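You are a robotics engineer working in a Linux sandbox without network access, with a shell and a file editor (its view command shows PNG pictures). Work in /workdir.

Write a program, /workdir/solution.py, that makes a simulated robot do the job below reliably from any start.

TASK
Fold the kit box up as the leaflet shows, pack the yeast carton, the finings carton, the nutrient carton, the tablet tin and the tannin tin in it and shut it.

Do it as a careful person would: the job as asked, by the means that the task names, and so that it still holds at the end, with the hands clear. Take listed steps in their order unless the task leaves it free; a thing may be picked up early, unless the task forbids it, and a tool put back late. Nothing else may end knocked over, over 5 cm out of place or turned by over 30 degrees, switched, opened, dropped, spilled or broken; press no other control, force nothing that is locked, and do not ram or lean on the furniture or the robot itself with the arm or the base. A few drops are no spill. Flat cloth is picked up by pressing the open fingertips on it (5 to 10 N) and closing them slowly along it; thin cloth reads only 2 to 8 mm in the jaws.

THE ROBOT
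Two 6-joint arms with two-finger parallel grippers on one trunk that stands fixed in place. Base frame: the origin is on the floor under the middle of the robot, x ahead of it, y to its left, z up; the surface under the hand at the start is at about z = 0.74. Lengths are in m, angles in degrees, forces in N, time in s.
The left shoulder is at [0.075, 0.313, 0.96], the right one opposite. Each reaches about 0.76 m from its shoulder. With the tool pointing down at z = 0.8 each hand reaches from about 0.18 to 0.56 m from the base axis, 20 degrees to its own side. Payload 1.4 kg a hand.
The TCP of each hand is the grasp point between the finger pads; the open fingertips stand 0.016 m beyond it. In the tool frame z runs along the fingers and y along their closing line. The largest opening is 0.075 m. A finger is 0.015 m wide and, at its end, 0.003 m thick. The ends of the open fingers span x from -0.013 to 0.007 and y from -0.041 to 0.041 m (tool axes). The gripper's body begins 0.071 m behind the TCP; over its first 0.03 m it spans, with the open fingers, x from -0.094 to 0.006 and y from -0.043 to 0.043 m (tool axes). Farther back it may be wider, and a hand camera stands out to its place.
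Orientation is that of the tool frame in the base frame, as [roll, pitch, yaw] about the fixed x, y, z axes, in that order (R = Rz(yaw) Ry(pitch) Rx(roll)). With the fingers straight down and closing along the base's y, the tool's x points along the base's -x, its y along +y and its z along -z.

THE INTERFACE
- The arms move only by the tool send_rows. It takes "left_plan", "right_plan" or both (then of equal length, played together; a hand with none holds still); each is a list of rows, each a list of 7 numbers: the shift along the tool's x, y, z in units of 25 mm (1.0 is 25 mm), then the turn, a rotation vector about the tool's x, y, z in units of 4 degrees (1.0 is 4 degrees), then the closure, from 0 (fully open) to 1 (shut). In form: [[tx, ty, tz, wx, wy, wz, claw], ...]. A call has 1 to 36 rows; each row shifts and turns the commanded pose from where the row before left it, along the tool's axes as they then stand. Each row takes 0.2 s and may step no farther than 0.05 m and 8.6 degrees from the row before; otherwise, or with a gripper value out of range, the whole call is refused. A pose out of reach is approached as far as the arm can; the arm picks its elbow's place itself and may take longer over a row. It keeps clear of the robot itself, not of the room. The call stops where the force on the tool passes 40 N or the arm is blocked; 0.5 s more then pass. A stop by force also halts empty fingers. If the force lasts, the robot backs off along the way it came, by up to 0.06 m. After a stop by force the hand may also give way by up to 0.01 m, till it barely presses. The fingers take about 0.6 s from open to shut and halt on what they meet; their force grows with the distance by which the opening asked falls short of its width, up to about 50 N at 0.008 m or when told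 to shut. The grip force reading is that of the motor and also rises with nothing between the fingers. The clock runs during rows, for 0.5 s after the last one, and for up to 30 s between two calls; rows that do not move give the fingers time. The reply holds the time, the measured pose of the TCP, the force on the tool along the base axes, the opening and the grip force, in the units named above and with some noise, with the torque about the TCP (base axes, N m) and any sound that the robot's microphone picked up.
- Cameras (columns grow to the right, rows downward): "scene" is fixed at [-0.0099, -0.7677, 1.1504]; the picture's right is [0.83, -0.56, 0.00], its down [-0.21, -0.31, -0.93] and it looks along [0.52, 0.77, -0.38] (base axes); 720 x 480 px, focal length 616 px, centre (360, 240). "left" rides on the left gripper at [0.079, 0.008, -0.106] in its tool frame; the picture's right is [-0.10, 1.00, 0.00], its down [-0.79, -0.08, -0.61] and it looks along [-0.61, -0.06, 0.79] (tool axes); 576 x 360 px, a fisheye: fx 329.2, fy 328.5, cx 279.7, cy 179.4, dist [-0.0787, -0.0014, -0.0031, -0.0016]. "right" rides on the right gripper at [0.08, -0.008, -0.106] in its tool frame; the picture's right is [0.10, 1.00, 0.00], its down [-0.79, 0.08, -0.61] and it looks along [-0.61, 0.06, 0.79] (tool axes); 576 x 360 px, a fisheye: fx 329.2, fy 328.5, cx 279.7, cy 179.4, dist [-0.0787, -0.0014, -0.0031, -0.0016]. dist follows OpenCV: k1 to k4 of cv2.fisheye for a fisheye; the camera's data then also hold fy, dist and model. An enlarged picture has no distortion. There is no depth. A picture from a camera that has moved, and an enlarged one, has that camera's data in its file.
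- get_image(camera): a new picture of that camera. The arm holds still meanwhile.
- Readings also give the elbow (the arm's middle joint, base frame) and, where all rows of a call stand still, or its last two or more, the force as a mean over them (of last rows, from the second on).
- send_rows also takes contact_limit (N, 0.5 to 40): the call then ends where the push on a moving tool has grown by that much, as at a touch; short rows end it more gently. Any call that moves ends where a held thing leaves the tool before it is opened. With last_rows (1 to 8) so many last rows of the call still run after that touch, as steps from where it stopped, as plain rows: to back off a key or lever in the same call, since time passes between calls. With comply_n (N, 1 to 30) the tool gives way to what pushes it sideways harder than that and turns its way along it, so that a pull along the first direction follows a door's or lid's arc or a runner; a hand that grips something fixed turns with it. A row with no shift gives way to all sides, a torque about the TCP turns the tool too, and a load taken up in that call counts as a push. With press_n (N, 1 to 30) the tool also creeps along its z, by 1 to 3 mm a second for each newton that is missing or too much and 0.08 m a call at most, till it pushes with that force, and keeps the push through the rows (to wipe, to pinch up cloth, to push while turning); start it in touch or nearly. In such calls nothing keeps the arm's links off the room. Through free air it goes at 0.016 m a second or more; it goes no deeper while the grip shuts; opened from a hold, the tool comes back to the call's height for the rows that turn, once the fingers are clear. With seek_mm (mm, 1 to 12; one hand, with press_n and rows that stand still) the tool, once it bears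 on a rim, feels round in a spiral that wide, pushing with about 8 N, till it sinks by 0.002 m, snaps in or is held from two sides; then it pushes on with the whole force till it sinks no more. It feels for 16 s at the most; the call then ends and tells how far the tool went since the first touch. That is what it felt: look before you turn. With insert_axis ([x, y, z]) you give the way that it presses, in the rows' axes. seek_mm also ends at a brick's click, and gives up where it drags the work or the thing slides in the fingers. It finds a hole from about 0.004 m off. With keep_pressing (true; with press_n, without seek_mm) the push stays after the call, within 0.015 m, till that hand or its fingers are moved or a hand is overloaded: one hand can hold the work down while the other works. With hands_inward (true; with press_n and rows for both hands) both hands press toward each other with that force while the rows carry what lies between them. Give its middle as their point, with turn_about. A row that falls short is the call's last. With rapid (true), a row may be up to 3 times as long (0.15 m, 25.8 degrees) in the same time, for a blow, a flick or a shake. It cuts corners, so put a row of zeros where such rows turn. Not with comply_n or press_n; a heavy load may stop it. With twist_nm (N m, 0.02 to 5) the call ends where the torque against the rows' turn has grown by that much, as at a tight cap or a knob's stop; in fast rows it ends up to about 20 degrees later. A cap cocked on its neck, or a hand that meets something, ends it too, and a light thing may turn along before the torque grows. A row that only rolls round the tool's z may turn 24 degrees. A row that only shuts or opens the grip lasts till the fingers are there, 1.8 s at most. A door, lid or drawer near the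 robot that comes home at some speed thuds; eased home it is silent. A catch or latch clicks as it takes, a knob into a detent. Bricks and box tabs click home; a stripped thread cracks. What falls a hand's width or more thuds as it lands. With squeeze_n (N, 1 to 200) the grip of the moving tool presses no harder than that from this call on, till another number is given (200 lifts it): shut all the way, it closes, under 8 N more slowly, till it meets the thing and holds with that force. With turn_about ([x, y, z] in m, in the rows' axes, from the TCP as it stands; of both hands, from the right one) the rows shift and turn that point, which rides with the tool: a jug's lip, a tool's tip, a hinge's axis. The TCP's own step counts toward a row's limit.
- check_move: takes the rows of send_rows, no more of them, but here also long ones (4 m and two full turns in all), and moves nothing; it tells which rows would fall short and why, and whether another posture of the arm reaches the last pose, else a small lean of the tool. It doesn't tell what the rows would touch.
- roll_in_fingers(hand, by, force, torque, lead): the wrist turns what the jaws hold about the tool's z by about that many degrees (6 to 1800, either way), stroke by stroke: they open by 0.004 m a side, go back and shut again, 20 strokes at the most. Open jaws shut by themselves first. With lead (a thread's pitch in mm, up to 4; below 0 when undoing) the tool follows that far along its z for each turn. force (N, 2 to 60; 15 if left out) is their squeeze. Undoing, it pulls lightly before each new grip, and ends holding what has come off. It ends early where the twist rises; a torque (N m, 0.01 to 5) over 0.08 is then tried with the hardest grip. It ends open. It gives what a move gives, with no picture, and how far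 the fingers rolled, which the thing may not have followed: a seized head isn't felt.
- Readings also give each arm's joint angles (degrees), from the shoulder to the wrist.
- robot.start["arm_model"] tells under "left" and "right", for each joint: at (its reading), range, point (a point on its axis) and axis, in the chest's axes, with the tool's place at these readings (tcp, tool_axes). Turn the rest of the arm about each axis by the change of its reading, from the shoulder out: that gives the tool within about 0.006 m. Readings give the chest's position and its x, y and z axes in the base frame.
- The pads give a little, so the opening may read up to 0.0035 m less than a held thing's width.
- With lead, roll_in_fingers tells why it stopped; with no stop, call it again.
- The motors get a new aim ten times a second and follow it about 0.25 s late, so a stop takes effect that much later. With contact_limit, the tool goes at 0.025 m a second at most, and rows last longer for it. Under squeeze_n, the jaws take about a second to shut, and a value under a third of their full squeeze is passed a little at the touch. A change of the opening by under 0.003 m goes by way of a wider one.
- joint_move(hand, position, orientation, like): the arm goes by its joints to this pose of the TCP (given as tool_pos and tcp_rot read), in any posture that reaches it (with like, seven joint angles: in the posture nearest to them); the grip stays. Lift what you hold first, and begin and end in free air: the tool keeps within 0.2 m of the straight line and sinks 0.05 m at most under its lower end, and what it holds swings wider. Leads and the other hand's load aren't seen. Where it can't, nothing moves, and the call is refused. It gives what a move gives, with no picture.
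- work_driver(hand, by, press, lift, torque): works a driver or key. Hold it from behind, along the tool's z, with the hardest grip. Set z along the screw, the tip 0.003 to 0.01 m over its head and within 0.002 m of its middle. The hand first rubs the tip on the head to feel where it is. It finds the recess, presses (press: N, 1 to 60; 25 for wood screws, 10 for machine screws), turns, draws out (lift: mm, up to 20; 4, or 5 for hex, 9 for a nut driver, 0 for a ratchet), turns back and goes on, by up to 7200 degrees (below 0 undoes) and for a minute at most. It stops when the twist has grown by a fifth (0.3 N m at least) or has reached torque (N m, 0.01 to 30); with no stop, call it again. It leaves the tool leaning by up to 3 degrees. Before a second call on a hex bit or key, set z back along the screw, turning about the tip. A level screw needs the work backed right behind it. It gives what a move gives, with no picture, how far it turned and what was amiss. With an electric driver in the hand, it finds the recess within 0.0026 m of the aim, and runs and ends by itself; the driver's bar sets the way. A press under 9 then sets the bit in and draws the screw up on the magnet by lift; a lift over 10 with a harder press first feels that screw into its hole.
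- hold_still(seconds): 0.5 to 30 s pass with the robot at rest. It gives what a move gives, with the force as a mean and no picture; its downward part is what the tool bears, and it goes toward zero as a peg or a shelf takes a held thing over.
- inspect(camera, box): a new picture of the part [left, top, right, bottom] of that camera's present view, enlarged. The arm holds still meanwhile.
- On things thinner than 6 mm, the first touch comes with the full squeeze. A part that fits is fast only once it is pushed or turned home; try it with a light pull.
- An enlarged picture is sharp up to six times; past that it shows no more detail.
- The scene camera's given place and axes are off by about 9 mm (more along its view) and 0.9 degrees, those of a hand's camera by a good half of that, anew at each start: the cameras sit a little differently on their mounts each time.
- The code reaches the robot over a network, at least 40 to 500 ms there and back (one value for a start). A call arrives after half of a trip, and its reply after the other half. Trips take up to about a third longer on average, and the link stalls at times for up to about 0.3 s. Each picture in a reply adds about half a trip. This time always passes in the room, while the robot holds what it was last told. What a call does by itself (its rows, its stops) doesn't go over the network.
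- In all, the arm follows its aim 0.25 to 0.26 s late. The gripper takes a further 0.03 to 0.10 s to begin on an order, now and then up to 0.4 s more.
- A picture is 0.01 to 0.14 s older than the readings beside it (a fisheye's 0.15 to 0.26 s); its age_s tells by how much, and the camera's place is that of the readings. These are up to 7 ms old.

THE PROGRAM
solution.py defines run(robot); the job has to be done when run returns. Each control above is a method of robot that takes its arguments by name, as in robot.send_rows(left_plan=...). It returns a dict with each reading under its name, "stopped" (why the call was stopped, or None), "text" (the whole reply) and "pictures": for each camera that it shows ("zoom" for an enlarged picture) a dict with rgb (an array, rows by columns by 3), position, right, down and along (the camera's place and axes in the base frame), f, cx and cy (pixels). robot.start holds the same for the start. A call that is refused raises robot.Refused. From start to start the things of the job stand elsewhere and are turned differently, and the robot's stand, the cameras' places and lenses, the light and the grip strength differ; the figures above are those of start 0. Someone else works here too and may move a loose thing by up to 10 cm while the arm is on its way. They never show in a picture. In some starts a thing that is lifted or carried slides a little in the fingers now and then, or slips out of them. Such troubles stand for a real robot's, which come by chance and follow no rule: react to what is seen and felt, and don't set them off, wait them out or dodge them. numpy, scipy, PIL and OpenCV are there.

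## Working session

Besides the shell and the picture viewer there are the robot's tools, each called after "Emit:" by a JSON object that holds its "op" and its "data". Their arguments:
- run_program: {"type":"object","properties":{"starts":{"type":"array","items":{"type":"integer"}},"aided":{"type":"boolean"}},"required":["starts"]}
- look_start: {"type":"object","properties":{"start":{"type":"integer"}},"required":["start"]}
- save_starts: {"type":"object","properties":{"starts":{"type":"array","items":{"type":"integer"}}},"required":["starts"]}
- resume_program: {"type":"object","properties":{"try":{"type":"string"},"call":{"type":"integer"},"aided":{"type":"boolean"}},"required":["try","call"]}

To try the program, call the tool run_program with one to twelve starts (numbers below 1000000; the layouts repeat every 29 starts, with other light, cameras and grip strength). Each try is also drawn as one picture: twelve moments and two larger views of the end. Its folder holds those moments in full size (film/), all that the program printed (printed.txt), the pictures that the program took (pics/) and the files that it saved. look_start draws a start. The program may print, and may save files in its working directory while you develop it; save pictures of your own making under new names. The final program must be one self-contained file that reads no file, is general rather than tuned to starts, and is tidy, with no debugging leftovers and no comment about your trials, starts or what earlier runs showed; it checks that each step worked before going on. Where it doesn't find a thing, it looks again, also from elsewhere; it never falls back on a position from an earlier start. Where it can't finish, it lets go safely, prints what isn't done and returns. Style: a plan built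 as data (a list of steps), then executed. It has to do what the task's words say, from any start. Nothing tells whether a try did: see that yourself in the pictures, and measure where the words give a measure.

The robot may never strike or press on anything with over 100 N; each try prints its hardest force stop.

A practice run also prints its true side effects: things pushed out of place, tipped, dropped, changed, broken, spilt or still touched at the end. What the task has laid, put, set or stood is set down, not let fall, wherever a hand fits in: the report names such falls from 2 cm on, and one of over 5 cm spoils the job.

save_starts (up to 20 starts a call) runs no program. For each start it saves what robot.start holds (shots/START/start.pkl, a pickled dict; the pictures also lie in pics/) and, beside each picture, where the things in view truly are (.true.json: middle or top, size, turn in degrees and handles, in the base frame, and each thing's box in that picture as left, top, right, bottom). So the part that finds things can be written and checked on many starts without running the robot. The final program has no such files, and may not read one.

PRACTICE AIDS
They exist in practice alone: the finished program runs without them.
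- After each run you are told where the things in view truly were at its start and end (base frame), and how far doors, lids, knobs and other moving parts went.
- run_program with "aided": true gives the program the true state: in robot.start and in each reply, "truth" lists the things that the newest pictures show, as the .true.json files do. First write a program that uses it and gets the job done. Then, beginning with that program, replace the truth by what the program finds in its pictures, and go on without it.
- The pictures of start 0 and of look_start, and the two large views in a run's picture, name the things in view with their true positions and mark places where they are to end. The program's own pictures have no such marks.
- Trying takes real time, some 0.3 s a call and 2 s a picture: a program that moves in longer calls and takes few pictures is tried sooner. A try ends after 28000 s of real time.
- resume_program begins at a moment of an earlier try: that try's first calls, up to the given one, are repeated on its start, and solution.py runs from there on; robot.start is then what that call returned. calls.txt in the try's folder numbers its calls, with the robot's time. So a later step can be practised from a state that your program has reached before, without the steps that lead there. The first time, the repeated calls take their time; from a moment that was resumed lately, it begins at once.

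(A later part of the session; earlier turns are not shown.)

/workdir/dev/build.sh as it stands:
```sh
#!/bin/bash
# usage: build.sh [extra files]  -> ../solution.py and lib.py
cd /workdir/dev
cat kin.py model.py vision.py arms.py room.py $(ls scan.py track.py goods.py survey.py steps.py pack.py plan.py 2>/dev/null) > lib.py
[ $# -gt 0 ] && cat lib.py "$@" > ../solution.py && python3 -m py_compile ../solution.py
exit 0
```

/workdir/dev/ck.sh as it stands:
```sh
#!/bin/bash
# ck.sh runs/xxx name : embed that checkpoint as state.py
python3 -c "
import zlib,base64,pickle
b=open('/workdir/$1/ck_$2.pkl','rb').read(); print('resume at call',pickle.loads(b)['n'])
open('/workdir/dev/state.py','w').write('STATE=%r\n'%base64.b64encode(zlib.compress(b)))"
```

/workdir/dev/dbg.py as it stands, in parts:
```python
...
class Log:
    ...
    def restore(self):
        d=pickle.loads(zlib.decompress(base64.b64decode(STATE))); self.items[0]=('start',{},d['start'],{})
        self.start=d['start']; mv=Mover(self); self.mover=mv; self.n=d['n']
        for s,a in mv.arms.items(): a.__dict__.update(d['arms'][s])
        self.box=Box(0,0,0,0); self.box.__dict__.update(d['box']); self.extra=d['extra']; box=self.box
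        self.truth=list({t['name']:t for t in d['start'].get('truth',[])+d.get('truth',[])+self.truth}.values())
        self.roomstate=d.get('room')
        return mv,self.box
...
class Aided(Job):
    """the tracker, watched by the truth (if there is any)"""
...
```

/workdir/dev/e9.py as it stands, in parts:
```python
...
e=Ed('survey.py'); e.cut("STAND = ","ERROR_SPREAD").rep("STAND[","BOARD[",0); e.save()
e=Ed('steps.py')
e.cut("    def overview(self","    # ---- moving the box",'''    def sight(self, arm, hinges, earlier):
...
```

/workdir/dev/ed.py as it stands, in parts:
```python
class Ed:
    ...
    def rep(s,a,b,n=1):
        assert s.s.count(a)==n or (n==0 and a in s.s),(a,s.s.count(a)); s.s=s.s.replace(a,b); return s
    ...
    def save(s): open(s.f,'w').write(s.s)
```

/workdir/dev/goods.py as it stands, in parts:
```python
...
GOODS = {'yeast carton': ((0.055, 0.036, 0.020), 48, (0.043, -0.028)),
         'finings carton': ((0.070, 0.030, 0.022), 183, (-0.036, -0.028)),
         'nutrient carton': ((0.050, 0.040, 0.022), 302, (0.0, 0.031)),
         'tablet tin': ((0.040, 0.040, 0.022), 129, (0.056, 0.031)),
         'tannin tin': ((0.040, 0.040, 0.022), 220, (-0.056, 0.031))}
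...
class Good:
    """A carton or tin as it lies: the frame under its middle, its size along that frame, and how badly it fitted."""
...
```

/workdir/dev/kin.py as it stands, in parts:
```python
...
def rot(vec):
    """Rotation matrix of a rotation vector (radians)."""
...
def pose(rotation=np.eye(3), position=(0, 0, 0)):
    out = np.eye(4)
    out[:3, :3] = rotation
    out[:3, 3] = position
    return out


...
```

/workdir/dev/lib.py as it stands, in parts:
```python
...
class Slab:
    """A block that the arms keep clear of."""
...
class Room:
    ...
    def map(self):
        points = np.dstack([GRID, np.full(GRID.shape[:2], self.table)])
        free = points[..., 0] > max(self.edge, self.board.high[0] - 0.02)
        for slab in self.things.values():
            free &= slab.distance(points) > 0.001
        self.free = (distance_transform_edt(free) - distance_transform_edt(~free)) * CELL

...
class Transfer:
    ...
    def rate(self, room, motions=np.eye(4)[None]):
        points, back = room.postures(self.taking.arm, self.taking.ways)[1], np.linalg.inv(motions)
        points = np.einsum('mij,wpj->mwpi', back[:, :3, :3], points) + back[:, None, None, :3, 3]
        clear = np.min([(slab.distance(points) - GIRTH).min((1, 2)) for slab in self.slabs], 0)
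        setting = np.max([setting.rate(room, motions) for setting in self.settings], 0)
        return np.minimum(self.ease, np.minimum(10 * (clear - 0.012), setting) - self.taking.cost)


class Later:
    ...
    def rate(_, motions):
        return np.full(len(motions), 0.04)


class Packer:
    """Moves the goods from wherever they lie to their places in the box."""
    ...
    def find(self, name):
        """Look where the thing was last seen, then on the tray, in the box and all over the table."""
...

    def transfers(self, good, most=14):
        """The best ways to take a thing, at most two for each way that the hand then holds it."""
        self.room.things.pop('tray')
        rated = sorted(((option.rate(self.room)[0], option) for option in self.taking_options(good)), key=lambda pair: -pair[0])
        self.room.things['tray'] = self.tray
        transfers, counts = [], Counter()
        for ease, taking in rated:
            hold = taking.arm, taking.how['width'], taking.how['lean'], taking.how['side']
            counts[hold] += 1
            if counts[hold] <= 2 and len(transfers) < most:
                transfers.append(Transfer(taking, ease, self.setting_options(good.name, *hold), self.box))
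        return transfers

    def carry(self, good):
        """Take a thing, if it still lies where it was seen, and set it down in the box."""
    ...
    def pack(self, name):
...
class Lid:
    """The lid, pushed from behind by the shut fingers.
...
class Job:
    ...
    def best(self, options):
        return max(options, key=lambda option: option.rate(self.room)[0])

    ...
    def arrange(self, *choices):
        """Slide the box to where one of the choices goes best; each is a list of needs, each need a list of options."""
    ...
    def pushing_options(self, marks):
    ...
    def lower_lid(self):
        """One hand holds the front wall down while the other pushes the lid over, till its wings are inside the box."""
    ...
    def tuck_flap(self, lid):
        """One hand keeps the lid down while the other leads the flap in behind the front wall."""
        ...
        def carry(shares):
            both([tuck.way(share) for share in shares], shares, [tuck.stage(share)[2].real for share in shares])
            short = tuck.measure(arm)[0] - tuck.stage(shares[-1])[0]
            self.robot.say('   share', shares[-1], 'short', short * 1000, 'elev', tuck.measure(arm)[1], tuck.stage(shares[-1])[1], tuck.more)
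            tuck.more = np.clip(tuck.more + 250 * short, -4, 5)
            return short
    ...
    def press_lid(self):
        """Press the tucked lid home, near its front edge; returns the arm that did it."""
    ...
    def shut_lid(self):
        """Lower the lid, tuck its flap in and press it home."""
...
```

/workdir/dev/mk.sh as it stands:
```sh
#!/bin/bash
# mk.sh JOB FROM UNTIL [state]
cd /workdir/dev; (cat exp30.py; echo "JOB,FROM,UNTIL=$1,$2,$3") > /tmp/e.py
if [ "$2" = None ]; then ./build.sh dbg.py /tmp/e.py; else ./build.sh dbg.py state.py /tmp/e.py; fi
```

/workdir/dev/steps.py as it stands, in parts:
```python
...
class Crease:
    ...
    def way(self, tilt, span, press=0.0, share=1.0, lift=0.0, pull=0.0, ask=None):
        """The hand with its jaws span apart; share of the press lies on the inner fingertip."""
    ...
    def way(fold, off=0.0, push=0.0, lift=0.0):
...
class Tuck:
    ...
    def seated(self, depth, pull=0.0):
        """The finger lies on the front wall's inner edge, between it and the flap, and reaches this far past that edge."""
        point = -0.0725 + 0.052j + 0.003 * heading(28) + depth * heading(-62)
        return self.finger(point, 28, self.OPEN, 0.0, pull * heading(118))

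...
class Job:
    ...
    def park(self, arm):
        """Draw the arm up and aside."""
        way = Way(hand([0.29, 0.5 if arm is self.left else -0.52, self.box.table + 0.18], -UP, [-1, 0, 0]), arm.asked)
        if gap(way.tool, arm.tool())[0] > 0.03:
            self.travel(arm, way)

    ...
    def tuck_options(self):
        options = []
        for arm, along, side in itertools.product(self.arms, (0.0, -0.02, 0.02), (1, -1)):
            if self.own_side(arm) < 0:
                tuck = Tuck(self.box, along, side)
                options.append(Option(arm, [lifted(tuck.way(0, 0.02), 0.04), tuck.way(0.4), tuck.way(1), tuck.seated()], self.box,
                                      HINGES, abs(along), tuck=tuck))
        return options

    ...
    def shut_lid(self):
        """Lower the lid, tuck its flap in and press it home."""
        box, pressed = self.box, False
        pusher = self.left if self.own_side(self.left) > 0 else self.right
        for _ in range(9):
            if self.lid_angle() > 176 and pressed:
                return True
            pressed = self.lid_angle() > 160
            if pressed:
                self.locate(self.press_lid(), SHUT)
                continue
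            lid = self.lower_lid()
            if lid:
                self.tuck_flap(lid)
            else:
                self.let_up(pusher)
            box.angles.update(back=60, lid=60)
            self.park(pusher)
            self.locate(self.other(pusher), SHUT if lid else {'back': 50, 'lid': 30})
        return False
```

```bash
cd /workdir/dev; cat ed.py; python3 - <<'E'
from ed import Ed
e=Ed('steps.py')
e.rep("tuck.way(1), tuck.seated()]","tuck.way(1), tuck.seated(0.02)]")
e.rep("""            box.angles.update(back=60, lid=60)
            self.park(pusher)
""","""            box.angles.update(back=60, lid=60, flap=90 if lid else box.angles['flap'])
            self.park(pusher)
""")
e.save()
E
ls /workdir/runs/073_start13/*.pkl | tr '\n' ' ' | sed 's#/workdir/runs/073_start13/##g' | cut -c1-1500; grep -n "STEP" /workdir/runs/073_start13/trace.txt | head -30
```

```text
class Ed:
    def __init__(s,f): s.f='/workdir/dev/'+f; s.s=open(s.f).read()
    def rep(s,a,b,n=1):
        assert s.s.count(a)==n or (n==0 and a in s.s),(a,s.s.count(a)); s.s=s.s.replace(a,b); return s
    def cut(s,a,b,new=''):
        i=s.s.index(a); j=s.s.index(b,i) if b else len(s.s); s.s=s.s[:i]+new+s.s[j:]; return s
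    def save(s): open(s.f,'w').write(s.s)
ck_1002.pkl ck_1015.pkl ck_1034.pkl ck_1050.pkl ck_1070.pkl ck_109.pkl ck_1225.pkl ck_1244.pkl ck_125.pkl ck_1268.pkl ck_1284.pkl ck_1309.pkl ck_142.pkl ck_152.pkl ck_167.pkl ck_185.pkl ck_198.pkl ck_212.pkl ck_226.pkl ck_241.pkl ck_262.pkl ck_277.pkl ck_291.pkl ck_305.pkl ck_320.pkl ck_335.pkl ck_348.pkl ck_364.pkl ck_380.pkl ck_393.pkl ck_407.pkl ck_420.pkl ck_435.pkl ck_451.pkl ck_466.pkl ck_483.pkl ck_500.pkl ck_518.pkl ck_533.pkl ck_550.pkl ck_570.pkl ck_592.pkl ck_612.pkl ck_629.pkl ck_645.pkl ck_659.pkl ck_67.pkl ck_704.pkl ck_718.pkl ck_731.pkl ck_746.pkl ck_757.pkl ck_775.pkl ck_792.pkl ck_810.pkl ck_828.pkl ck_83.pkl ck_847.pkl ck_858.pkl ck_873.pkl ck_889.pkl ck_904.pkl ck_920.pkl ck_93.pkl ck_938.pkl ck_951.pkl ck_967.pkl ck_983.pkl ck_cal.pkl ck_s0.pkl ck_s1.pkl ck_s10.pkl ck_s11.pkl ck_s12.pkl ck_s13.pkl ck_s14.pkl ck_s15.pkl ck_s16.pkl ck_s17.pkl ck_s18.pkl ck_s19.pkl ck_s2.pkl ck_s3.pkl ck_s4.pkl ck_s5.pkl ck_s6.pkl ck_s7.pkl ck_s8.pkl ck_s9.pkl locates.pkl log.pkl 
61:# STEP 0 fold both side walls up 86
328:# STEP 1 turn an ear in front ear+ 62
396:# STEP 2 turn an ear in front ear- 62
446:# STEP 3 turn an ear in back ear- 62
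479:# STEP 4 turn an ear in back ear+ 62
499:# STEP 5 lift the inner wall off the table top 14
606:# STEP 6 crease the front walls top 58
696:# STEP 7 roll the front wall over and lock its tabs
808:# STEP 8 press a back ear home back ear- 82
826:# STEP 9 press a back ear home back ear+ 82
859:# STEP 10 fold a lids wing in wing+ 88
996:# STEP 11 fold a lids wing in wing- 88
1081:# STEP 12 fold the tuck flap in flap 50
1137:# STEP 13 raise the back wall and the lid
1191:# STEP 14 pack the yeast carton yeast carton
1237:# STEP 15 pack the finings carton finings carton
1267:# STEP 16 pack the nutrient carton nutrient carton
1309:# STEP 17 pack the tablet tin tablet tin
1350:# STEP 18 pack the tannin tin tannin tin
1379:# STEP 19 shut the lid
```

```bash
cd /workdir/dev; cat goods.py | head -70; cat > dry1.py <<'E'
def run(robot):
    import traceback
    global find_good
    robot=Log(robot); mv,box=robot.restore(); job=robot.job=Aided(robot,mv,box)
    if not hasattr(box,'fixed'): box.fixed={'inner'}
    box.fixed={'inner','front','top','front ear+','front ear-'}
    d=robot.roomstate; job.room.table,job.room.edge=d['table'],d['edge']; job.room.things={k:Slab(*v) for k,v in d['things'].items()}; job.room.map()
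    T={t['name']:t for t in robot.truth}; print([k for k in T if 'kit box' not in k])
    def fg(name,*a):
        t=T[name]; return Good(name,pose(rot([0,0,np.radians(t['yaw'])]),[t['centre'][0],t['centre'][1],.743]),np.array(GOODS[name][1]),0.001)
    find_good=fg
    p=Packer(job)
    def go(n,f):
        t=time.process_time()
        try: print(n,f(),robot.n,round(time.process_time()-t,1))
        except Exception: print(n,traceback.format_exc()[-1200:])
    go('find',lambda:p.find('yeast carton') is not None)
    g=p.goods['yeast carton']
    go('transfers',lambda:[round(float(t.rate(job.room)[0]),2) for t in p.transfers(g,10)])
    go('arrange',lambda:job.arrange([p.transfers(g, 24)] + [p.transfers(other, 8) + [Later] for other in p.goods.values() if other is not g]))
    go('carry',lambda:p.carry(g))
    go('pack',lambda:p.pack('tablet tin'))
    job.hold_down0=job.hold_down; job.hold_down=lambda *a,**k:(job.hold_down0(*a,**k),True)[1]
    go('lower',lambda:job.lower_lid())
    lid=job.best(job.pushing_options(Lid.shutting)).how['lid']; box.angles.update(back=90,lid=60)
    go('tuck',lambda:job.tuck_flap(lid))
    box.angles.update(back=88,lid=88,flap=90)
    go('press',lambda:job.press_lid().side)
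    go('shut',lambda:job.shut_lid())
E
./ck.sh runs/073_start13 s13; ./build.sh dbg.py state.py dry1.py
```

```text
# ---------------------------------------------------------------- the goods
# name: size, hue, place in the box
GOODS = {'yeast carton': ((0.055, 0.036, 0.020), 48, (0.043, -0.028)),
         'finings carton': ((0.070, 0.030, 0.022), 183, (-0.036, -0.028)),
         'nutrient carton': ((0.050, 0.040, 0.022), 302, (0.0, 0.031)),
         'tablet tin': ((0.040, 0.040, 0.022), 129, (0.056, 0.031)),
         'tannin tin': ((0.040, 0.040, 0.022), 220, (-0.056, 0.031))}
COMPASS = np.array([np.cos(np.arange(24) * np.pi / 12), np.sin(np.arange(24) * np.pi / 12)])


class Good:
    """A carton or tin as it lies: the frame under its middle, its size along that frame, and how badly it fitted."""

    def __init__(self, name, frame, size, misfit):
        self.name, self.frame, self.size, self.misfit = name, frame, np.array(size), misfit
        self.round = 'tin' in name and size[0] == size[1]

    def corners(self):
        rim = COMPASS.T if self.round else np.array([(1, 1), (1, -1), (-1, 1), (-1, -1)])
        return np.vstack([np.c_[rim * self.size[:2] / 2, np.full(len(rim), z)] for z in (0, self.size[2])])

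    def slab(self):
        return Slab(self.frame, self.size * [-0.5, -0.5, 0], self.size * [0.5, 0.5, 1])


def colour_blobs(picture, card, name):
    """Outlines (pixels) of the patches that have this thing's colour; card is the card's log colour in that camera."""
    logs = log_colours(picture) - card
    red, blue = logs[..., 0] - logs[..., 1] + 0.13, logs[..., 2] - logs[..., 1] - 0.25
    off = (np.degrees(np.arctan2(blue, red)) - GOODS[name][1] + 180) % 360 - 180
    mask = (np.abs(off) < 21) & (np.hypot(red, blue) > 0.19) & (picture['rgb'].max(2) > 20)
    if 'nutrient' in name:
        mask = (red > 0.36 + 0.2 * np.maximum(0, -blue - 0.55)) & (blue < -0.25) & (logs.mean(2) > np.percentile(logs.mean(2), 80) - 1.6)
    mask = cv2.morphologyEx(np.uint8(mask), cv2.MORPH_OPEN, np.ones((2, 2), np.uint8)) & mask
    count, labels, stats, _ = cv2.connectedComponentsWithStats(cv2.dilate(mask, np.ones((9, 9), np.uint8)))
    blobs = [np.argwhere((labels == k) & (mask > 0))[:, ::-1] for k in 1 + np.argsort(-stats[1:, 4])[:4]]
    return [cv2.convexHull(np.int32(blob))[:, 0] + 0.5 for blob in blobs if len(blob) > 60]


def find_good(name, picture, camera, card, floor):
    """The thing as it best explains a patch of its colour, or None."""
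    found, size = [], GOODS[name][0]
    for outline in colour_blobs(picture, card, name):
        lines = rays(picture, outline) @ camera[:3, :3].T
        sight = unit(lines.min(0) + lines.max(0))
        if sight[2] > -0.4:
            continue
        distance = (floor + 0.011 - camera[2, 3]) / sight[2]
        middle, facing = camera[:3, 3] + distance * sight, hand(np.zeros(3), sight, [1, 0.1, 0])[:3, :3]

        def reach(directions):
            local = directions @ facing
            return (local[:, :2] / local[:, 2:] @ COMPASS).max(0) * distance
        for posture, order in enumerate(((0, 1, 2), (0, 2, 1), (1, 2, 0))):
            good = Good(name, None, np.take(size, order), 0.0)

            def misses(x):
                good.frame = pose(rot([0, 0, x[2]]), [x[0], x[1], floor])
                return reach(apply(good.frame, good.corners()) - camera[:3, 3]) - reach(lines)
            yaw = min(np.radians(np.arange(0, 180, 15)), key=lambda yaw: np.std(misses([*middle[:2], yaw])))
            fit = least_squares(misses, [*middle[:2], yaw], x_scale=[0.001, 0.001, 0.03], max_nfev=15)
            good.misfit = np.sqrt(np.mean(misses(fit.x) ** 2)) + 0.0008 * (posture > 0)
            found.append(good)
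    return min((good for good in found if good.misfit < 0.012), key=lambda good: good.misfit, default=None)
resume at call 1051
```

```bash
cd /workdir/dev; time python3 mock.py runs/073_start13 1051 2>&1 | tail -40; grep '^#' /tmp/mock/trace.txt | cut -c1-200 | head -50
```

```text
['yeast carton', 'finings carton', 'nutrient carton', 'tablet tin', 'tannin tin', 'goods tray']
find /solution.py", line 2876, in go
    try: print(n,f(),robot.n,round(time.process_time()-t,1))
                 ~^^
  File "/workdir/solution.py", line 2878, in <lambda>
    go('find',lambda:p.find('yeast carton') is not None)
                     ~~~~~~^^^^^^^^^^^^^^^^
  File "/workdir/solution.py", line 953, in find
    if name in self.look(arm, spot, 0.27):
               ~~~~~~~~~^^^^^^^^^^^^^^^^^
  File "/workdir/solution.py", line 935, in look
    found = {name: find_good(name, picture, camera, arm.card, self.box.table + CARD) for name in GOODS}
                   ~~~~~~~~~^^^^^^^^^^^^^^^^^^^^^^^^^^^^^^^^^^^^^^^^^^^^^^^^^^^^^^^^
  File "/workdir/solution.py", line 2871, in fg
    t=T[name]; return Good(name,pose(rot([0,0,np.radians(t['yaw'])]),[t['centre'][0],t['centre'][1],.743]),np.array(GOODS[name][1]),0.001)
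                      ~~~~^^^^^^^^^^^^^^^^^^^^^^^^^^^^^^^^^^^^^^^^^^^^^^^^^^^^^^^^^^^^^^^^^^^^^^^^^^^^^^^^^^^^^^^^^^^^^^^^^^^^^^^^^^^^^^^^
  File "/workdir/solution.py", line 841, in __init__
    self.round = 'tin' in name and size[0] == size[1]
                                   ~~~~^^^
IndexError: too many indices for array: array is 0-dimensional, but 1 were indexed

Traceback (most recent call last):
  File "/workdir/dev/mock.py", line 31, in <module>
    m=Mock(); runpy.run_path('/workdir/solution.py')['run'](m); print('mock calls',m.n)
              ~~~~~~~~~~~~~~~~~~~~~~~~~~~~~~~~~~~~~~~~~~~~~^^^
  File "/workdir/solution.py", line 2879, in run
    g=p.goods['yeast carton']
      ~~~~~~~^^^^^^^^^^^^^^^^
KeyError: 'yeast carton'
real	0m1.305s
user	0m1.413s
sys	0m0.069s
```

```bash
cd /workdir/dev; sed -i 's/GOODS\[name\]\[1\]),0.001/GOODS[name][0]),0.001/' dry1.py; ./build.sh dbg.py state.py dry1.py; time python3 mock.py runs/073_start13 1051 2>&1 | tail -40; grep '^#' /tmp/mock/trace.txt | cut -c1-200 | head -60
```

```text
['yeast carton', 'finings carton', 'nutrient carton', 'tablet tin', 'tannin tin', 'goods tray']
find True 1057 0.3
transfers [-0.31, -0.31, 0.04, -0.44, -0.44, 0.04, 0.02, -0.45, -0.36, -0.36] 1057 0.3
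arrange False 1057 12.1
carry None 1066 0.6
pack False 1222 119.2
lower <<run_path>.Lid object at 0x7f4778ba85f0> 1256 8.9
tuck None 1273 0.5
press right 1278 0.3
shut True 1284 0.8
mock calls 203
# arrange [0.04] [0.04] [0. 0. 0.] 0.00
# yeast carton left [0.04] {width: np.float64(0.036), lean: 15, side: 1} 1.00
#   shift [0. 0. 0.] 1.00
# arrange [-0.] [-0.] [0. 0. 0.] 0.00
# tablet tin right [0.] {width: np.float64(0.04), lean: 15, side: -1} 1.00
#   shift [0. 0. 0.] 1.00
# arrange [-0.] [-0.] [0. 0. 0.] 0.00
# tablet tin left [-0.] {width: np.float64(0.04), lean: -30, side: -1} 1.00
#   shift [0. 0. 0.] 1.00
# arrange [-0.] [-0.] [0. 0. 0.] 0.00
# tablet tin right [-0.] {width: np.float64(0.04), lean: -30, side: -1} 1.00
#   shift [0. 0. 0.] 1.00
# arrange [-0.02] [0.03] [-20.  30.   0.] 20.00
# tablet tin left [0.03] {width: np.float64(0.04), lean: 0, side: 1} 1.00
#   shift [0. 0. 0.] 1.00
# arrange [0.03] [0.03] [0. 0. 0.] 0.00
# tablet tin left [0.03] {width: np.float64(0.04), lean: 0, side: -1} 1.00
#   shift [0. 0. 0.] 1.00
# arrange [0.01] [0.01] [0. 0. 0.] 0.00
# tablet tin left [0.01] {width: np.float64(0.04), lean: 0, side: 1} 1.00
#   shift [0. 0. 0.] 1.00
# arrange [0.01] [0.01] [0. 0. 0.] 0.00
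# tablet tin left [0.01] {width: np.float64(0.04), lean: 0, side: -1} 1.00
#   shift [0. 0. 0.] 1.00
# arrange [-0.] [-0.] [0. 0. 0.] 0.00
# tablet tin left [-0.] {width: np.float64(0.04), lean: 0, side: 1} 1.00
#   shift [0. 0. 0.] 1.00
# arrange [-0.04] [0.13] [-20. -30.   0.] -10.00
# shut [0.15] [0.13]
# hold {} 0.15 [ 15.25 -63.8   53.15]
# hold failed [-24.5   43.23 -98.47]
# push [0.13] 0.02 90 -20
#   short -24.06 6.50
# tuck [0.15] 0.00 1
#    share 0.20 short -14.79 elev 12.33 13.76 0.00
#    share 0.40 short -9.01 elev 5.45 9.07 -3.70
#    share 0.56 short -8.09 elev 1.60 5.32 -4.00
#    share 0.68 short -7.87 elev -1.14 2.50 -4.00
#    share 1.00 short -9.61 elev -8.87 -5.00 -4.00
real	2m26.008s
user	2m23.633s
sys	0m0.991s
```

```bash
cd /workdir; grep -h "^real" runs/073_*/printed.txt; cd dev; ./mk.sh Aided None None; ls -la ../solution.py; tail -2 ../solution.py
```

```text
real 1038 cpu 49 clock 1204.6
real 1073 cpu 48 clock 1219.7
real 1417 cpu 58 clock 1559.1
real 2712 cpu 120 clock 3113.2
real 2524 cpu 109 clock 2890.6
real 616 cpu 30 clock 685.4
real 1884 cpu 92 clock 2214.2
real 1687 cpu 61 clock 1927.0
-rw-r--r-- 1 agent agent 162886 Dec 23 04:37 ../solution.py
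        print(*out); print('real',round(time.time()-robot.t0),'cpu',round(time.process_time()),'clock',robot.last.get('clock')); robot.save()
JOB,FROM,UNTIL=Aided,None,None
```

Emit:
{"op": "run_program", "data": {"starts": [2,4,5,8,11,14,15,16,17,18,19,20], "aided": true}}

```text
start 2: the program ran to its end; ended at 97 s after 56 calls; force stops 0; side effects: none; picture: runs/074_start2/film.png
truly, at the start (base frame, m): kit box middle [0.294, -0.079, 0.741], turned -167.0 degrees; yeast carton middle [0.286, 0.257, 0.754], turned 63.0 degrees; kit box inside top [0.295, -0.081, 0.743], turned -167.0 degrees; finings carton middle [0.369, 0.262, 0.755], turned 63.0 degrees; nutrient carton middle [0.415, 0.192, 0.755], turned 63.0 degrees; tablet tin middle [0.328, 0.341, 0.755], turned 63.0 degrees; tannin tin middle [0.457, 0.276, 0.755], turned 63.0 degrees; kit box front wall middle [0.271, 0.025, 0.741], turned to -0.0 degrees (shut 90.0, open 0.0); kit box wall top middle [0.265, 0.052, 0.741], turned to -0.0 degrees (shut 90.0, open 0.0); goods tray middle [0.369, 0.262, 0.746], turned 63.0 degrees; kit box inner wall middle [0.259, 0.079, 0.741], turned to -0.0 degrees (shut 90.0, open 0.0); kit box right front ear middle [0.148, -0.002, 0.741], turned to -0.0 degrees (shut 90.0, open 0.0); kit box left front ear middle [0.394, 0.053, 0.741], turned to -0.0 degrees (shut 90.0, open 0.0); kit box right side middle [0.171, -0.107, 0.741], turned to 0.0 degrees (shut 90.0, open 0.0); kit box left side middle [0.417, -0.051, 0.741], turned to 0.0 degrees (shut 90.0, open 0.0); kit box back wall middle [0.317, -0.183, 0.741], turned to -0.0 degrees (shut 90.0, open 0.0)
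truly, at the end (base frame, m): kit box middle [0.294, -0.079, 0.741], turned -167.0 degrees; yeast carton middle [0.286, 0.257, 0.754], turned 63.0 degrees; kit box inside top [0.295, -0.081, 0.743], turned -167.0 degrees; finings carton middle [0.369, 0.262, 0.755], turned 63.0 degrees; nutrient carton middle [0.415, 0.192, 0.755], turned 63.0 degrees; tablet tin middle [0.328, 0.341, 0.755], turned 63.0 degrees; tannin tin middle [0.457, 0.276, 0.755], turned 63.0 degrees; kit box left side middle [0.417, -0.051, 0.741], turned to 0.0 degrees (shut 90.0, open 0.0); kit box front wall middle [0.271, 0.025, 0.741], turned to -0.0 degrees (shut 90.0, open 0.0); kit box back wall middle [0.317, -0.183, 0.741], turned to -0.0 degrees (shut 90.0, open 0.0); kit box wall top middle [0.265, 0.052, 0.741], turned to -0.0 degrees (shut 90.0, open 0.0); kit box left front ear middle [0.394, 0.053, 0.741], turned to -0.0 degrees (shut 90.0, open 0.0); kit box left back ear middle [0.44, -0.155, 0.741], turned to 0.0 degrees (shut 90.0, open 0.0); kit box right side middle [0.171, -0.107, 0.741], turned to 0.0 degrees (shut 90.0, open 0.0); kit box inner wall middle [0.259, 0.079, 0.741], turned to -0.0 degrees (shut 90.0, open 0.0); kit box right front ear middle [0.148, -0.002, 0.741], turned to -0.0 degrees (shut 90.0, open 0.0)
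truly, parts that move: kit box front wall turns from 90 (shut) to 0 (open) degrees: -0 at the start, -0 to -0 on the way, -0 at the end; kit box wall top turns from 90 (shut) to 0 (open) degrees: -0 at the start, -0 to -0 on the way, -0 at the end; kit box inner wall turns from 90 (shut) to 0 (open) degrees: -0 at the start, -0 to -0 on the way, -0 at the end; kit box right front ear turns from 90 (shut) to 0 (open) degrees: -0 at the start, -0 to -0 on the way, -0 at the end; kit box left front ear turns from 90 (shut) to 0 (open) degrees: -0 at the start, -0 to -0 on the way, -0 at the end; kit box right side turns from 90 (shut) to 0 (open) degrees: 0 at the start, 0 to 0 on the way, 0 at the end; kit box left side turns from 90 (shut) to 0 (open) degrees: 0 at the start, 0 to 0 on the way, 0 at the end; kit box back wall turns from 90 (shut) to 0 (open) degrees: -0 at the start, -0 to -0 on the way, -0 at the end
blank True 3 [312. -62.] 192 (294, -79, 741, -167.0, 0)
NO SURVEY

real 114 cpu 12 clock 96.4

start 4: the program ran to its end; ended at 926 s after 353 calls; force stops 1, the hardest at 40 N; side effects: none; picture: runs/074_start4/film.png
truly, at the start (base frame, m): kit box middle [0.454, -0.101, 0.741], turned -179.0 degrees; yeast carton middle [0.423, 0.4, 0.754], turned -19.0 degrees; kit box inside top [0.454, -0.103, 0.743], turned -179.0 degrees; finings carton middle [0.44, 0.318, 0.755], turned -19.0 degrees; nutrient carton middle [0.377, 0.263, 0.755], turned -19.0 degrees; tablet tin middle [0.512, 0.37, 0.755], turned -19.0 degrees; tannin tin middle [0.466, 0.233, 0.755], turned -19.0 degrees; kit box right front ear middle [0.326, 0.004, 0.741], turned to -0.0 degrees (shut 90.0, open 0.0); kit box right side middle [0.328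, -0.103, 0.741], turned to 0.0 degrees (shut 90.0, open 0.0); kit box front wall middle [0.452, 0.005, 0.741], turned to -0.0 degrees (shut 90.0, open 0.0); kit box wall top middle [0.452, 0.033, 0.741], turned to -0.0 degrees (shut 90.0, open 0.0); kit box right back ear middle [0.33, -0.209, 0.741], turned to 0.0 degrees (shut 90.0, open 0.0); kit box inner wall middle [0.451, 0.061, 0.741], turned to -0.0 degrees (shut 90.0, open 0.0); kit box back wall middle [0.456, -0.207, 0.741], turned to -0.0 degrees (shut 90.0, open 0.0); kit box right lid wing middle [0.342, -0.313, 0.741], turned to 0.0 degrees (shut 90.0, open 0.0); kit box left front ear middle [0.578, 0.009, 0.741], turned to -0.0 degrees (shut 90.0, open 0.0)
truly, at the end (base frame, m): kit box middle [0.46, -0.31, 0.742], turned -154.0 degrees; yeast carton middle [0.423, 0.4, 0.754], turned -19.0 degrees; kit box inside top [0.46, -0.311, 0.743], turned -154.0 degrees; finings carton middle [0.44, 0.318, 0.755], turned -19.0 degrees; nutrient carton middle [0.377, 0.263, 0.755], turned -19.0 degrees; tablet tin middle [0.512, 0.37, 0.755], turned -19.0 degrees; tannin tin middle [0.466, 0.233, 0.755], turned -19.0 degrees; kit box right back ear middle [0.404, -0.453, 0.764], turned to 0.1 degrees (shut 90.0, open 0.0); kit box right lid wing middle [0.446, -0.55, 0.742], turned to 0.3 degrees (shut 90.0, open 0.0); kit box right side middle [0.359, -0.358, 0.764], turned to 66.0 degrees (shut 90.0, open 0.0); goods tray middle [0.44, 0.318, 0.746], turned -19.0 degrees; kit box right front ear middle [0.344, -0.268, 0.775], turned to 72.2 degrees (shut 90.0, open 0.0); kit box back wall middle [0.505, -0.406, 0.742], turned to -0.0 degrees (shut 90.0, open 0.0); kit box lid middle [0.549, -0.497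, 0.741], turned to 0.0 degrees (shut 90.0, open 0.0); kit box lid flap middle [0.59, -0.584, 0.742], turned to 1.0 degrees (shut 90.0, open 0.0); kit box front wall middle [0.414, -0.214, 0.742], turned to 0.0 degrees (shut 90.0, open 0.0)
truly, parts that move: kit box right front ear turns from 90 (shut) to 0 (open) degrees: -0 at the start, -0 to 140.7 on the way, 72.2 at the end; kit box right side turns from 90 (shut) to 0 (open) degrees: 0 at the start, 0 to 132.2 on the way, 66 at the end; kit box front wall turns from 90 (shut) to 0 (open) degrees: -0 at the start, -7.9 to 0.6 on the way, 0 at the end; kit box wall top turns from 90 (shut) to 0 (open) degrees: -0 at the start, -0.1 to 1.3 on the way, 1 at the end; kit box right back ear turns from 90 (shut) to 0 (open) degrees: 0 at the start, 0 to 0.1 on the way, 0.1 at the end; kit box inner wall turns from 90 (shut) to 0 (open) degrees: -0 at the start, -0 to 2.6 on the way, 1.1 at the end; kit box back wall turns from 90 (shut) to 0 (open) degrees: -0 at the start, -1.2 to 1.4 on the way, -0 at the end; kit box right lid wing turns from 90 (shut) to 0 (open) degrees: 0 at the start, 0 to 0.3 on the way, 0.3 at the end
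blank True 3 [456. -80.] 180 (454, -101, 741, -179.0, 0)
room 58 edge 0.24 [(array([0.4, 0.3]), -18), (array([ 0.7, -0.2]), 13)]
  STOP 179 row 7 (right hand): the arm was blocked (hand on something outside)
  STOP 180 row 9 (right hand): the arm was blocked (hand on something outside)
  STOP 181 row 9 (right hand): the arm was blocked
  STOP 183 row 2 (right hand): the force on the tool passed its limit at 40 N 
  STOP 256 row 4 (left hand): the arm was blocked (hand on something outside)
  STOP 345 row 4 (left hand): the arm was blocked (hand on something outside)
FAILED 2 turn an ear in ['front ear-', 62] {'box': (460, -310, 742, -154.0, 0), 'front ear+': 72.2, 'side+': 66.0, 'top': 1.0, 'inner': 1.1, 'front ear-': 17.5, 'flap': 1.0, 'back ear-': -0.8, 'side-': 74.1, 'wing-': 0.4}
0:188 1:203 2:352
real 926 cpu 100 clock 925.5

start 5: the program ran to its end; ended at 864 s after 380 calls; force stops 0; side effects: kit tray was pushed out of place; picture: runs/074_start5/film.png
truly, at the start (base frame, m): kit box middle [0.402, -0.283, 0.741], turned 177.0 degrees; yeast carton middle [0.449, 0.094, 0.754], turned -105.0 degrees; kit box inside top [0.402, -0.285, 0.743], turned 177.0 degrees; finings carton middle [0.369, 0.073, 0.755], turned -105.0 degrees; nutrient carton middle [0.311, 0.132, 0.755], turned -105.0 degrees; tablet tin middle [0.425, 0.004, 0.755], turned -105.0 degrees; tannin tin middle [0.286, 0.042, 0.755], turned -105.0 degrees; kit box right front ear middle [0.283, -0.168, 0.741], turned to -0.0 degrees (shut 90.0, open 0.0); kit box front wall middle [0.408, -0.177, 0.741], turned to -0.0 degrees (shut 90.0, open 0.0); kit box wall top middle [0.41, -0.149, 0.741], turned to -0.0 degrees (shut 90.0, open 0.0); kit box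 right side middle [0.276, -0.275, 0.741], turned to 0.0 degrees (shut 90.0, open 0.0); kit box inner wall middle [0.412, -0.122, 0.741], turned to -0.0 degrees (shut 90.0, open 0.0); kit box right back ear middle [0.27, -0.381, 0.741], turned to 0.0 degrees (shut 90.0, open 0.0); kit box back wall middle [0.396, -0.389, 0.741], turned to -0.0 degrees (shut 90.0, open 0.0); kit box left front ear middle [0.534, -0.183, 0.741], turned to -0.0 degrees (shut 90.0, open 0.0); kit box left side middle [0.528, -0.29, 0.741], turned to 0.0 degrees (shut 90.0, open 0.0)
truly, at the end (base frame, m): kit box middle [0.5, -0.139, 0.742], turned 180.0 degrees; yeast carton middle [0.44, 0.182, 0.754], turned -87.0 degrees; kit box inside top [0.5, -0.141, 0.743], turned 180.0 degrees; finings carton middle [0.369, 0.139, 0.755], turned -86.0 degrees; nutrient carton middle [0.294, 0.178, 0.755], turned -86.0 degrees; tablet tin middle [0.443, 0.087, 0.755], turned -88.0 degrees; tannin tin middle [0.3, 0.084, 0.755], turned -86.0 degrees; kit box right lid wing middle [0.384, -0.35, 0.742], turned to 0.2 degrees (shut 90.0, open 0.0); kit box lid flap middle [0.5, -0.443, 0.742], turned to 0.0 degrees (shut 90.0, open 0.0); kit box lid middle [0.5, -0.347, 0.741], turned to 0.0 degrees (shut 90.0, open 0.0); kit box right back ear middle [0.381, -0.245, 0.758], turned to -0.1 degrees (shut 90.0, open 0.0); kit box back wall middle [0.5, -0.246, 0.742], turned to -0.0 degrees (shut 90.0, open 0.0); goods tray middle [0.368, 0.144, 0.746], turned -85.0 degrees; kit box left lid wing middle [0.616, -0.35, 0.742], turned to 0.2 degrees (shut 90.0, open 0.0); kit box right side middle [0.381, -0.139, 0.758], turned to 42.9 degrees (shut 90.0, open 0.0)
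truly, parts that move: kit box right front ear turns from 90 (shut) to 0 (open) degrees: -0 at the start, -1.6 to 47.7 on the way, 47.3 at the end; kit box front wall turns from 90 (shut) to 0 (open) degrees: -0 at the start, -0.3 to 0.3 on the way, 0.1 at the end; kit box wall top turns from 90 (shut) to 0 (open) degrees: -0 at the start, -0.2 to 0.2 on the way, 0.2 at the end; kit box right side turns from 90 (shut) to 0 (open) degrees: 0 at the start, 0 to 124.4 on the way, 42.9 at the end; kit box inner wall turns from 90 (shut) to 0 (open) degrees: -0 at the start, -0 to 0.4 on the way, 0.3 at the end; kit box right back ear turns from 90 (shut) to 0 (open) degrees: 0 at the start, -0.1 to 0.3 on the way, -0.1 at the end; kit box back wall turns from 90 (shut) to 0 (open) degrees: -0 at the start, -0.2 to 0.2 on the way, -0 at the end; kit box left front ear turns from 90 (shut) to 0 (open) degrees: -0 at the start, -14.8 to -0 on the way, -1.8 at the end
blank True 3 [ 378. -278.] 180 (402, -283, 741, 177.0, 0)
room 57 edge 0.239 [(array([0.4, 0.1]), 74), (array([ 0.7, -0.3]), 15)]
refused it found no way there; nothing moved
refused it found no way there; nothing moved
refused it found no way there; nothing moved
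refused it found no way there; nothing moved
refused it found no way there; nothing moved
refused it found no way there; nothing moved
refused it found no way there; nothing moved
refused it found no way there; nothing moved
GROSS 327 turn_ear [  0. -51.   0.] {}
refused it found no way there; nothing moved
refused it found no way there; nothing moved
refused it found no way there; nothing moved
FAILED 1 turn an ear in ['front ear+', 62] {'box': (503, -147, 741, 179.0, 0), 'front ear+': 47.5, 'side+': 43.2, 'inner': 0.4, 'front ear-': -1.8, 'side-': 79.5, 'back ear-': -2.1}
0:244 1:366
real 837 cpu 69 clock 863.9

start 8: the program ran to its end; ended at 828 s after 361 calls; force stops 1, the hardest at 40 N; side effects: none; picture: runs/074_start8/film.png
truly, at the start (base frame, m): kit box middle [0.346, -0.168, 0.741], turned 177.0 degrees; yeast carton middle [0.406, 0.272, 0.754], turned 48.0 degrees; kit box inside top [0.346, -0.17, 0.743], turned 177.0 degrees; finings carton middle [0.488, 0.255, 0.755], turned 48.0 degrees; nutrient carton middle [0.513, 0.176, 0.755], turned 48.0 degrees; tablet tin middle [0.469, 0.342, 0.755], turned 48.0 degrees; tannin tin middle [0.576, 0.246, 0.755], turned 48.0 degrees; kit box right front ear middle [0.227, -0.053, 0.741], turned to -0.0 degrees (shut 90.0, open 0.0); kit box wall top middle [0.354, -0.034, 0.741], turned to -0.0 degrees (shut 90.0, open 0.0); kit box inner wall middle [0.356, -0.007, 0.741], turned to -0.0 degrees (shut 90.0, open 0.0); kit box front wall middle [0.353, -0.062, 0.741], turned to -0.0 degrees (shut 90.0, open 0.0); kit box right side middle [0.22, -0.161, 0.741], turned to 0.0 degrees (shut 90.0, open 0.0); kit box left front ear middle [0.479, -0.068, 0.741], turned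 to -0.0 degrees (shut 90.0, open 0.0); kit box right back ear middle [0.214, -0.266, 0.741], turned to 0.0 degrees (shut 90.0, open 0.0); kit box left side middle [0.472, -0.176, 0.741], turned to 0.0 degrees (shut 90.0, open 0.0); kit box back wall middle [0.34, -0.274, 0.741], turned to -0.0 degrees (shut 90.0, open 0.0)
truly, at the end (base frame, m): kit box middle [0.383, -0.245, 0.742], turned 175.0 degrees; yeast carton middle [0.406, 0.272, 0.754], turned 48.0 degrees; kit box inside top [0.383, -0.247, 0.743], turned 175.0 degrees; finings carton middle [0.442, 0.25, 0.755], turned 42.0 degrees; nutrient carton middle [0.513, 0.176, 0.755], turned 48.0 degrees; tablet tin middle [0.469, 0.342, 0.755], turned 48.0 degrees; tannin tin middle [0.576, 0.246, 0.755], turned 48.0 degrees; kit box right front ear middle [0.309, -0.151, 0.773], turned to 73.6 degrees (shut 90.0, open 0.0); kit box inner wall middle [0.396, -0.101, 0.769], turned to 27.3 degrees (shut 90.0, open 0.0); kit box wall top middle [0.395, -0.112, 0.744], turned to 42.0 degrees (shut 90.0, open 0.0); kit box front wall middle [0.393, -0.139, 0.742], turned to 0.1 degrees (shut 90.0, open 0.0); kit box right lid wing middle [0.247, -0.443, 0.742], turned to 0.1 degrees (shut 90.0, open 0.0); kit box lid flap middle [0.354, -0.547, 0.742], turned to 0.3 degrees (shut 90.0, open 0.0); kit box lid middle [0.363, -0.451, 0.741], turned to 0.0 degrees (shut 90.0, open 0.0); kit box left front ear middle [0.47, -0.166, 0.772], turned to 73.6 degrees (shut 90.0, open 0.0); kit box right side middle [0.274, -0.235, 0.765], turned to 72.8 degrees (shut 90.0, open 0.0)
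truly, parts that move: kit box right front ear turns from 90 (shut) to 0 (open) degrees: -0 at the start, -0 to 140.4 on the way, 73.6 at the end; kit box wall top turns from 90 (shut) to 0 (open) degrees: -0 at the start, -0.2 to 82.6 on the way, 42 at the end; kit box inner wall turns from 90 (shut) to 0 (open) degrees: -0 at the start, -0 to 50.4 on the way, 27.3 at the end; kit box front wall turns from 90 (shut) to 0 (open) degrees: -0 at the start, -0.2 to 0.7 on the way, 0.1 at the end; kit box right side turns from 90 (shut) to 0 (open) degrees: 0 at the start, 0 to 133.6 on the way, 72.8 at the end; kit box left front ear turns from 90 (shut) to 0 (open) degrees: -0 at the start, -11.9 to 140 on the way, 73.6 at the end; kit box right back ear turns from 90 (shut) to 0 (open) degrees: 0 at the start, -1.5 to 129.1 on the way, 66.4 at the end; kit box left side turns from 90 (shut) to 0 (open) degrees: 0 at the start, 0 to 141.4 on the way, 77.4 at the end
blank True 3 [ 336. -182.] 180 (346, -168, 741, 177.0, 0)
room 57 edge 0.17 [(array([0.5, 0.3]), -38), (array([ 0.6, -0.2]), -5)]
  STOP 100 row 7 (right hand): the arm was blocked (hand on something outside)
  STOP 101 row 9 (right hand): the arm was blocked
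  STOP 164 row 8 (right hand): the force on the tool passed its limit at 40 N 
Traceback (most recent call last):
  File "solution.py", line 2878, in run
    robot.say('STEP',k,what,*args); ok=do(*args); out.append(f'{k}:{robot.n}'); robot.say(robot.true())
                                       ~~^^^^^^^
  File "solution.py", line 1992, in roll_front
    work = self.hold_for([(0, y) for y in (-0.015, 0.005, 0.025)], HOLDS, works, *[self.pulling_options()] * (angles['front'] < 15))
                                                                                  ~~~~~~~~~~~~~~~~~~~~~~~~~^~~~~~~~~~~~~~~~~~~~~~~~
TypeError: can't multiply sequence by non-int of type 'numpy.bool'

0:205 1:222 2:264 3:279 4:294 5:340 6:361
real 804 cpu 63 clock 827.4

start 11: the program ran to its end; ended at 796 s after 335 calls; force stops 0; side effects: none; picture: runs/074_start11/film.png
truly, at the start (base frame, m): kit box middle [0.427, -0.236, 0.741], turned -160.0 degrees; yeast carton middle [0.477, 0.034, 0.754], turned 128.0 degrees; kit box inside top [0.428, -0.238, 0.743], turned -160.0 degrees; finings carton middle [0.508, 0.112, 0.755], turned 128.0 degrees; nutrient carton middle [0.591, 0.123, 0.755], turned 128.0 degrees; tablet tin middle [0.42, 0.108, 0.755], turned 128.0 degrees; tannin tin middle [0.533, 0.197, 0.755], turned 128.0 degrees; kit box front wall middle [0.39, -0.136, 0.741], turned to -0.0 degrees (shut 90.0, open 0.0); kit box wall top middle [0.381, -0.11, 0.741], turned to -0.0 degrees (shut 90.0, open 0.0); kit box inner wall middle [0.371, -0.084, 0.741], turned to -0.0 degrees (shut 90.0, open 0.0); kit box right front ear middle [0.272, -0.179, 0.741], turned to -0.0 degrees (shut 90.0, open 0.0); kit box right side middle [0.309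, -0.28, 0.741], turned to 0.0 degrees (shut 90.0, open 0.0); kit box left front ear middle [0.508, -0.092, 0.741], turned to -0.0 degrees (shut 90.0, open 0.0); kit box left side middle [0.546, -0.192, 0.741], turned to 0.0 degrees (shut 90.0, open 0.0); kit box back wall middle [0.464, -0.336, 0.741], turned to -0.0 degrees (shut 90.0, open 0.0); kit box right back ear middle [0.346, -0.379, 0.741], turned to 0.0 degrees (shut 90.0, open 0.0)
truly, at the end (base frame, m): kit box middle [0.415, -0.251, 0.742], turned -162.0 degrees; yeast carton middle [0.477, 0.034, 0.754], turned 128.0 degrees; kit box inside top [0.416, -0.253, 0.743], turned -162.0 degrees; finings carton middle [0.508, 0.112, 0.755], turned 128.0 degrees; nutrient carton middle [0.591, 0.123, 0.755], turned 128.0 degrees; tablet tin middle [0.42, 0.108, 0.755], turned 128.0 degrees; tannin tin middle [0.533, 0.197, 0.755], turned 128.0 degrees; kit box left front ear middle [0.466, -0.135, 0.771], turned to 54.8 degrees (shut 90.0, open 0.0); kit box inner wall middle [0.371, -0.112, 0.769], turned to 5.6 degrees (shut 90.0, open 0.0); kit box wall top middle [0.375, -0.125, 0.745], turned to 56.0 degrees (shut 90.0, open 0.0); kit box front wall middle [0.383, -0.15, 0.742], turned to 0.1 degrees (shut 90.0, open 0.0); kit box right lid wing middle [0.368, -0.487, 0.742], turned to 0.2 degrees (shut 90.0, open 0.0); kit box left side middle [0.517, -0.219, 0.766], turned to 77.6 degrees (shut 90.0, open 0.0); kit box right front ear middle [0.306, -0.195, 0.776], turned to 72.7 degrees (shut 90.0, open 0.0); kit box right back ear middle [0.357, -0.361, 0.775], turned to 70.9 degrees (shut 90.0, open 0.0); goods tray middle [0.508, 0.112, 0.746], turned 128.0 degrees
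truly, parts that move: kit box front wall turns from 90 (shut) to 0 (open) degrees: -0 at the start, -4.5 to 2 on the way, 0.1 at the end; kit box wall top turns from 90 (shut) to 0 (open) degrees: -0 at the start, -0.2 to 110 on the way, 56 at the end; kit box inner wall turns from 90 (shut) to 0 (open) degrees: -0 at the start, -0.1 to 14.8 on the way, 5.6 at the end; kit box right front ear turns from 90 (shut) to 0 (open) degrees: -0 at the start, -0 to 143.4 on the way, 72.7 at the end; kit box right side turns from 90 (shut) to 0 (open) degrees: 0 at the start, 0 to 122.2 on the way, 64 at the end; kit box left front ear turns from 90 (shut) to 0 (open) degrees: -0 at the start, -3.7 to 94 on the way, 54.8 at the end; kit box left side turns from 90 (shut) to 0 (open) degrees: 0 at the start, 0 to 135.9 on the way, 77.6 at the end; kit box back wall turns from 90 (shut) to 0 (open) degrees: -0 at the start, -1 to 1.1 on the way, -0.3 at the end
blank True 3 [ 420. -254.] 196 (427, -236, 741, -160.0, 0)
room 59 edge 0.229 [(array([0.5, 0.1]), -50), (array([ 0.7, -0.3]), 3)]
  STOP 163 row 6 (right hand): the arm was blocked (hand on something outside)
  STOP 164 row 9 (right hand): the arm was blocked (hand on something outside)
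  STOP 234 row 8 (left hand): the arm was blocked (hand on something outside)
Traceback (most recent call last):
  File "solution.py", line 2878, in run
    robot.say('STEP',k,what,*args); ok=do(*args); out.append(f'{k}:{robot.n}'); robot.say(robot.true())
                                       ~~^^^^^^^
  File "solution.py", line 1992, in roll_front
    work = self.hold_for([(0, y) for y in (-0.015, 0.005, 0.025)], HOLDS, works, *[self.pulling_options()] * (angles['front'] < 15))
                                                                                  ~~~~~~~~~~~~~~~~~~~~~~~~~^~~~~~~~~~~~~~~~~~~~~~~~
TypeError: can't multiply sequence by non-int of type 'numpy.bool'

0:170 1:225 2:241 3:271 4:286 5:315 6:335
real 811 cpu 75 clock 796.1

start 14: the program ran to its end; ended at 1929 s after 807 calls; force stops 0; side effects: none; picture: runs/074_start14/film.png
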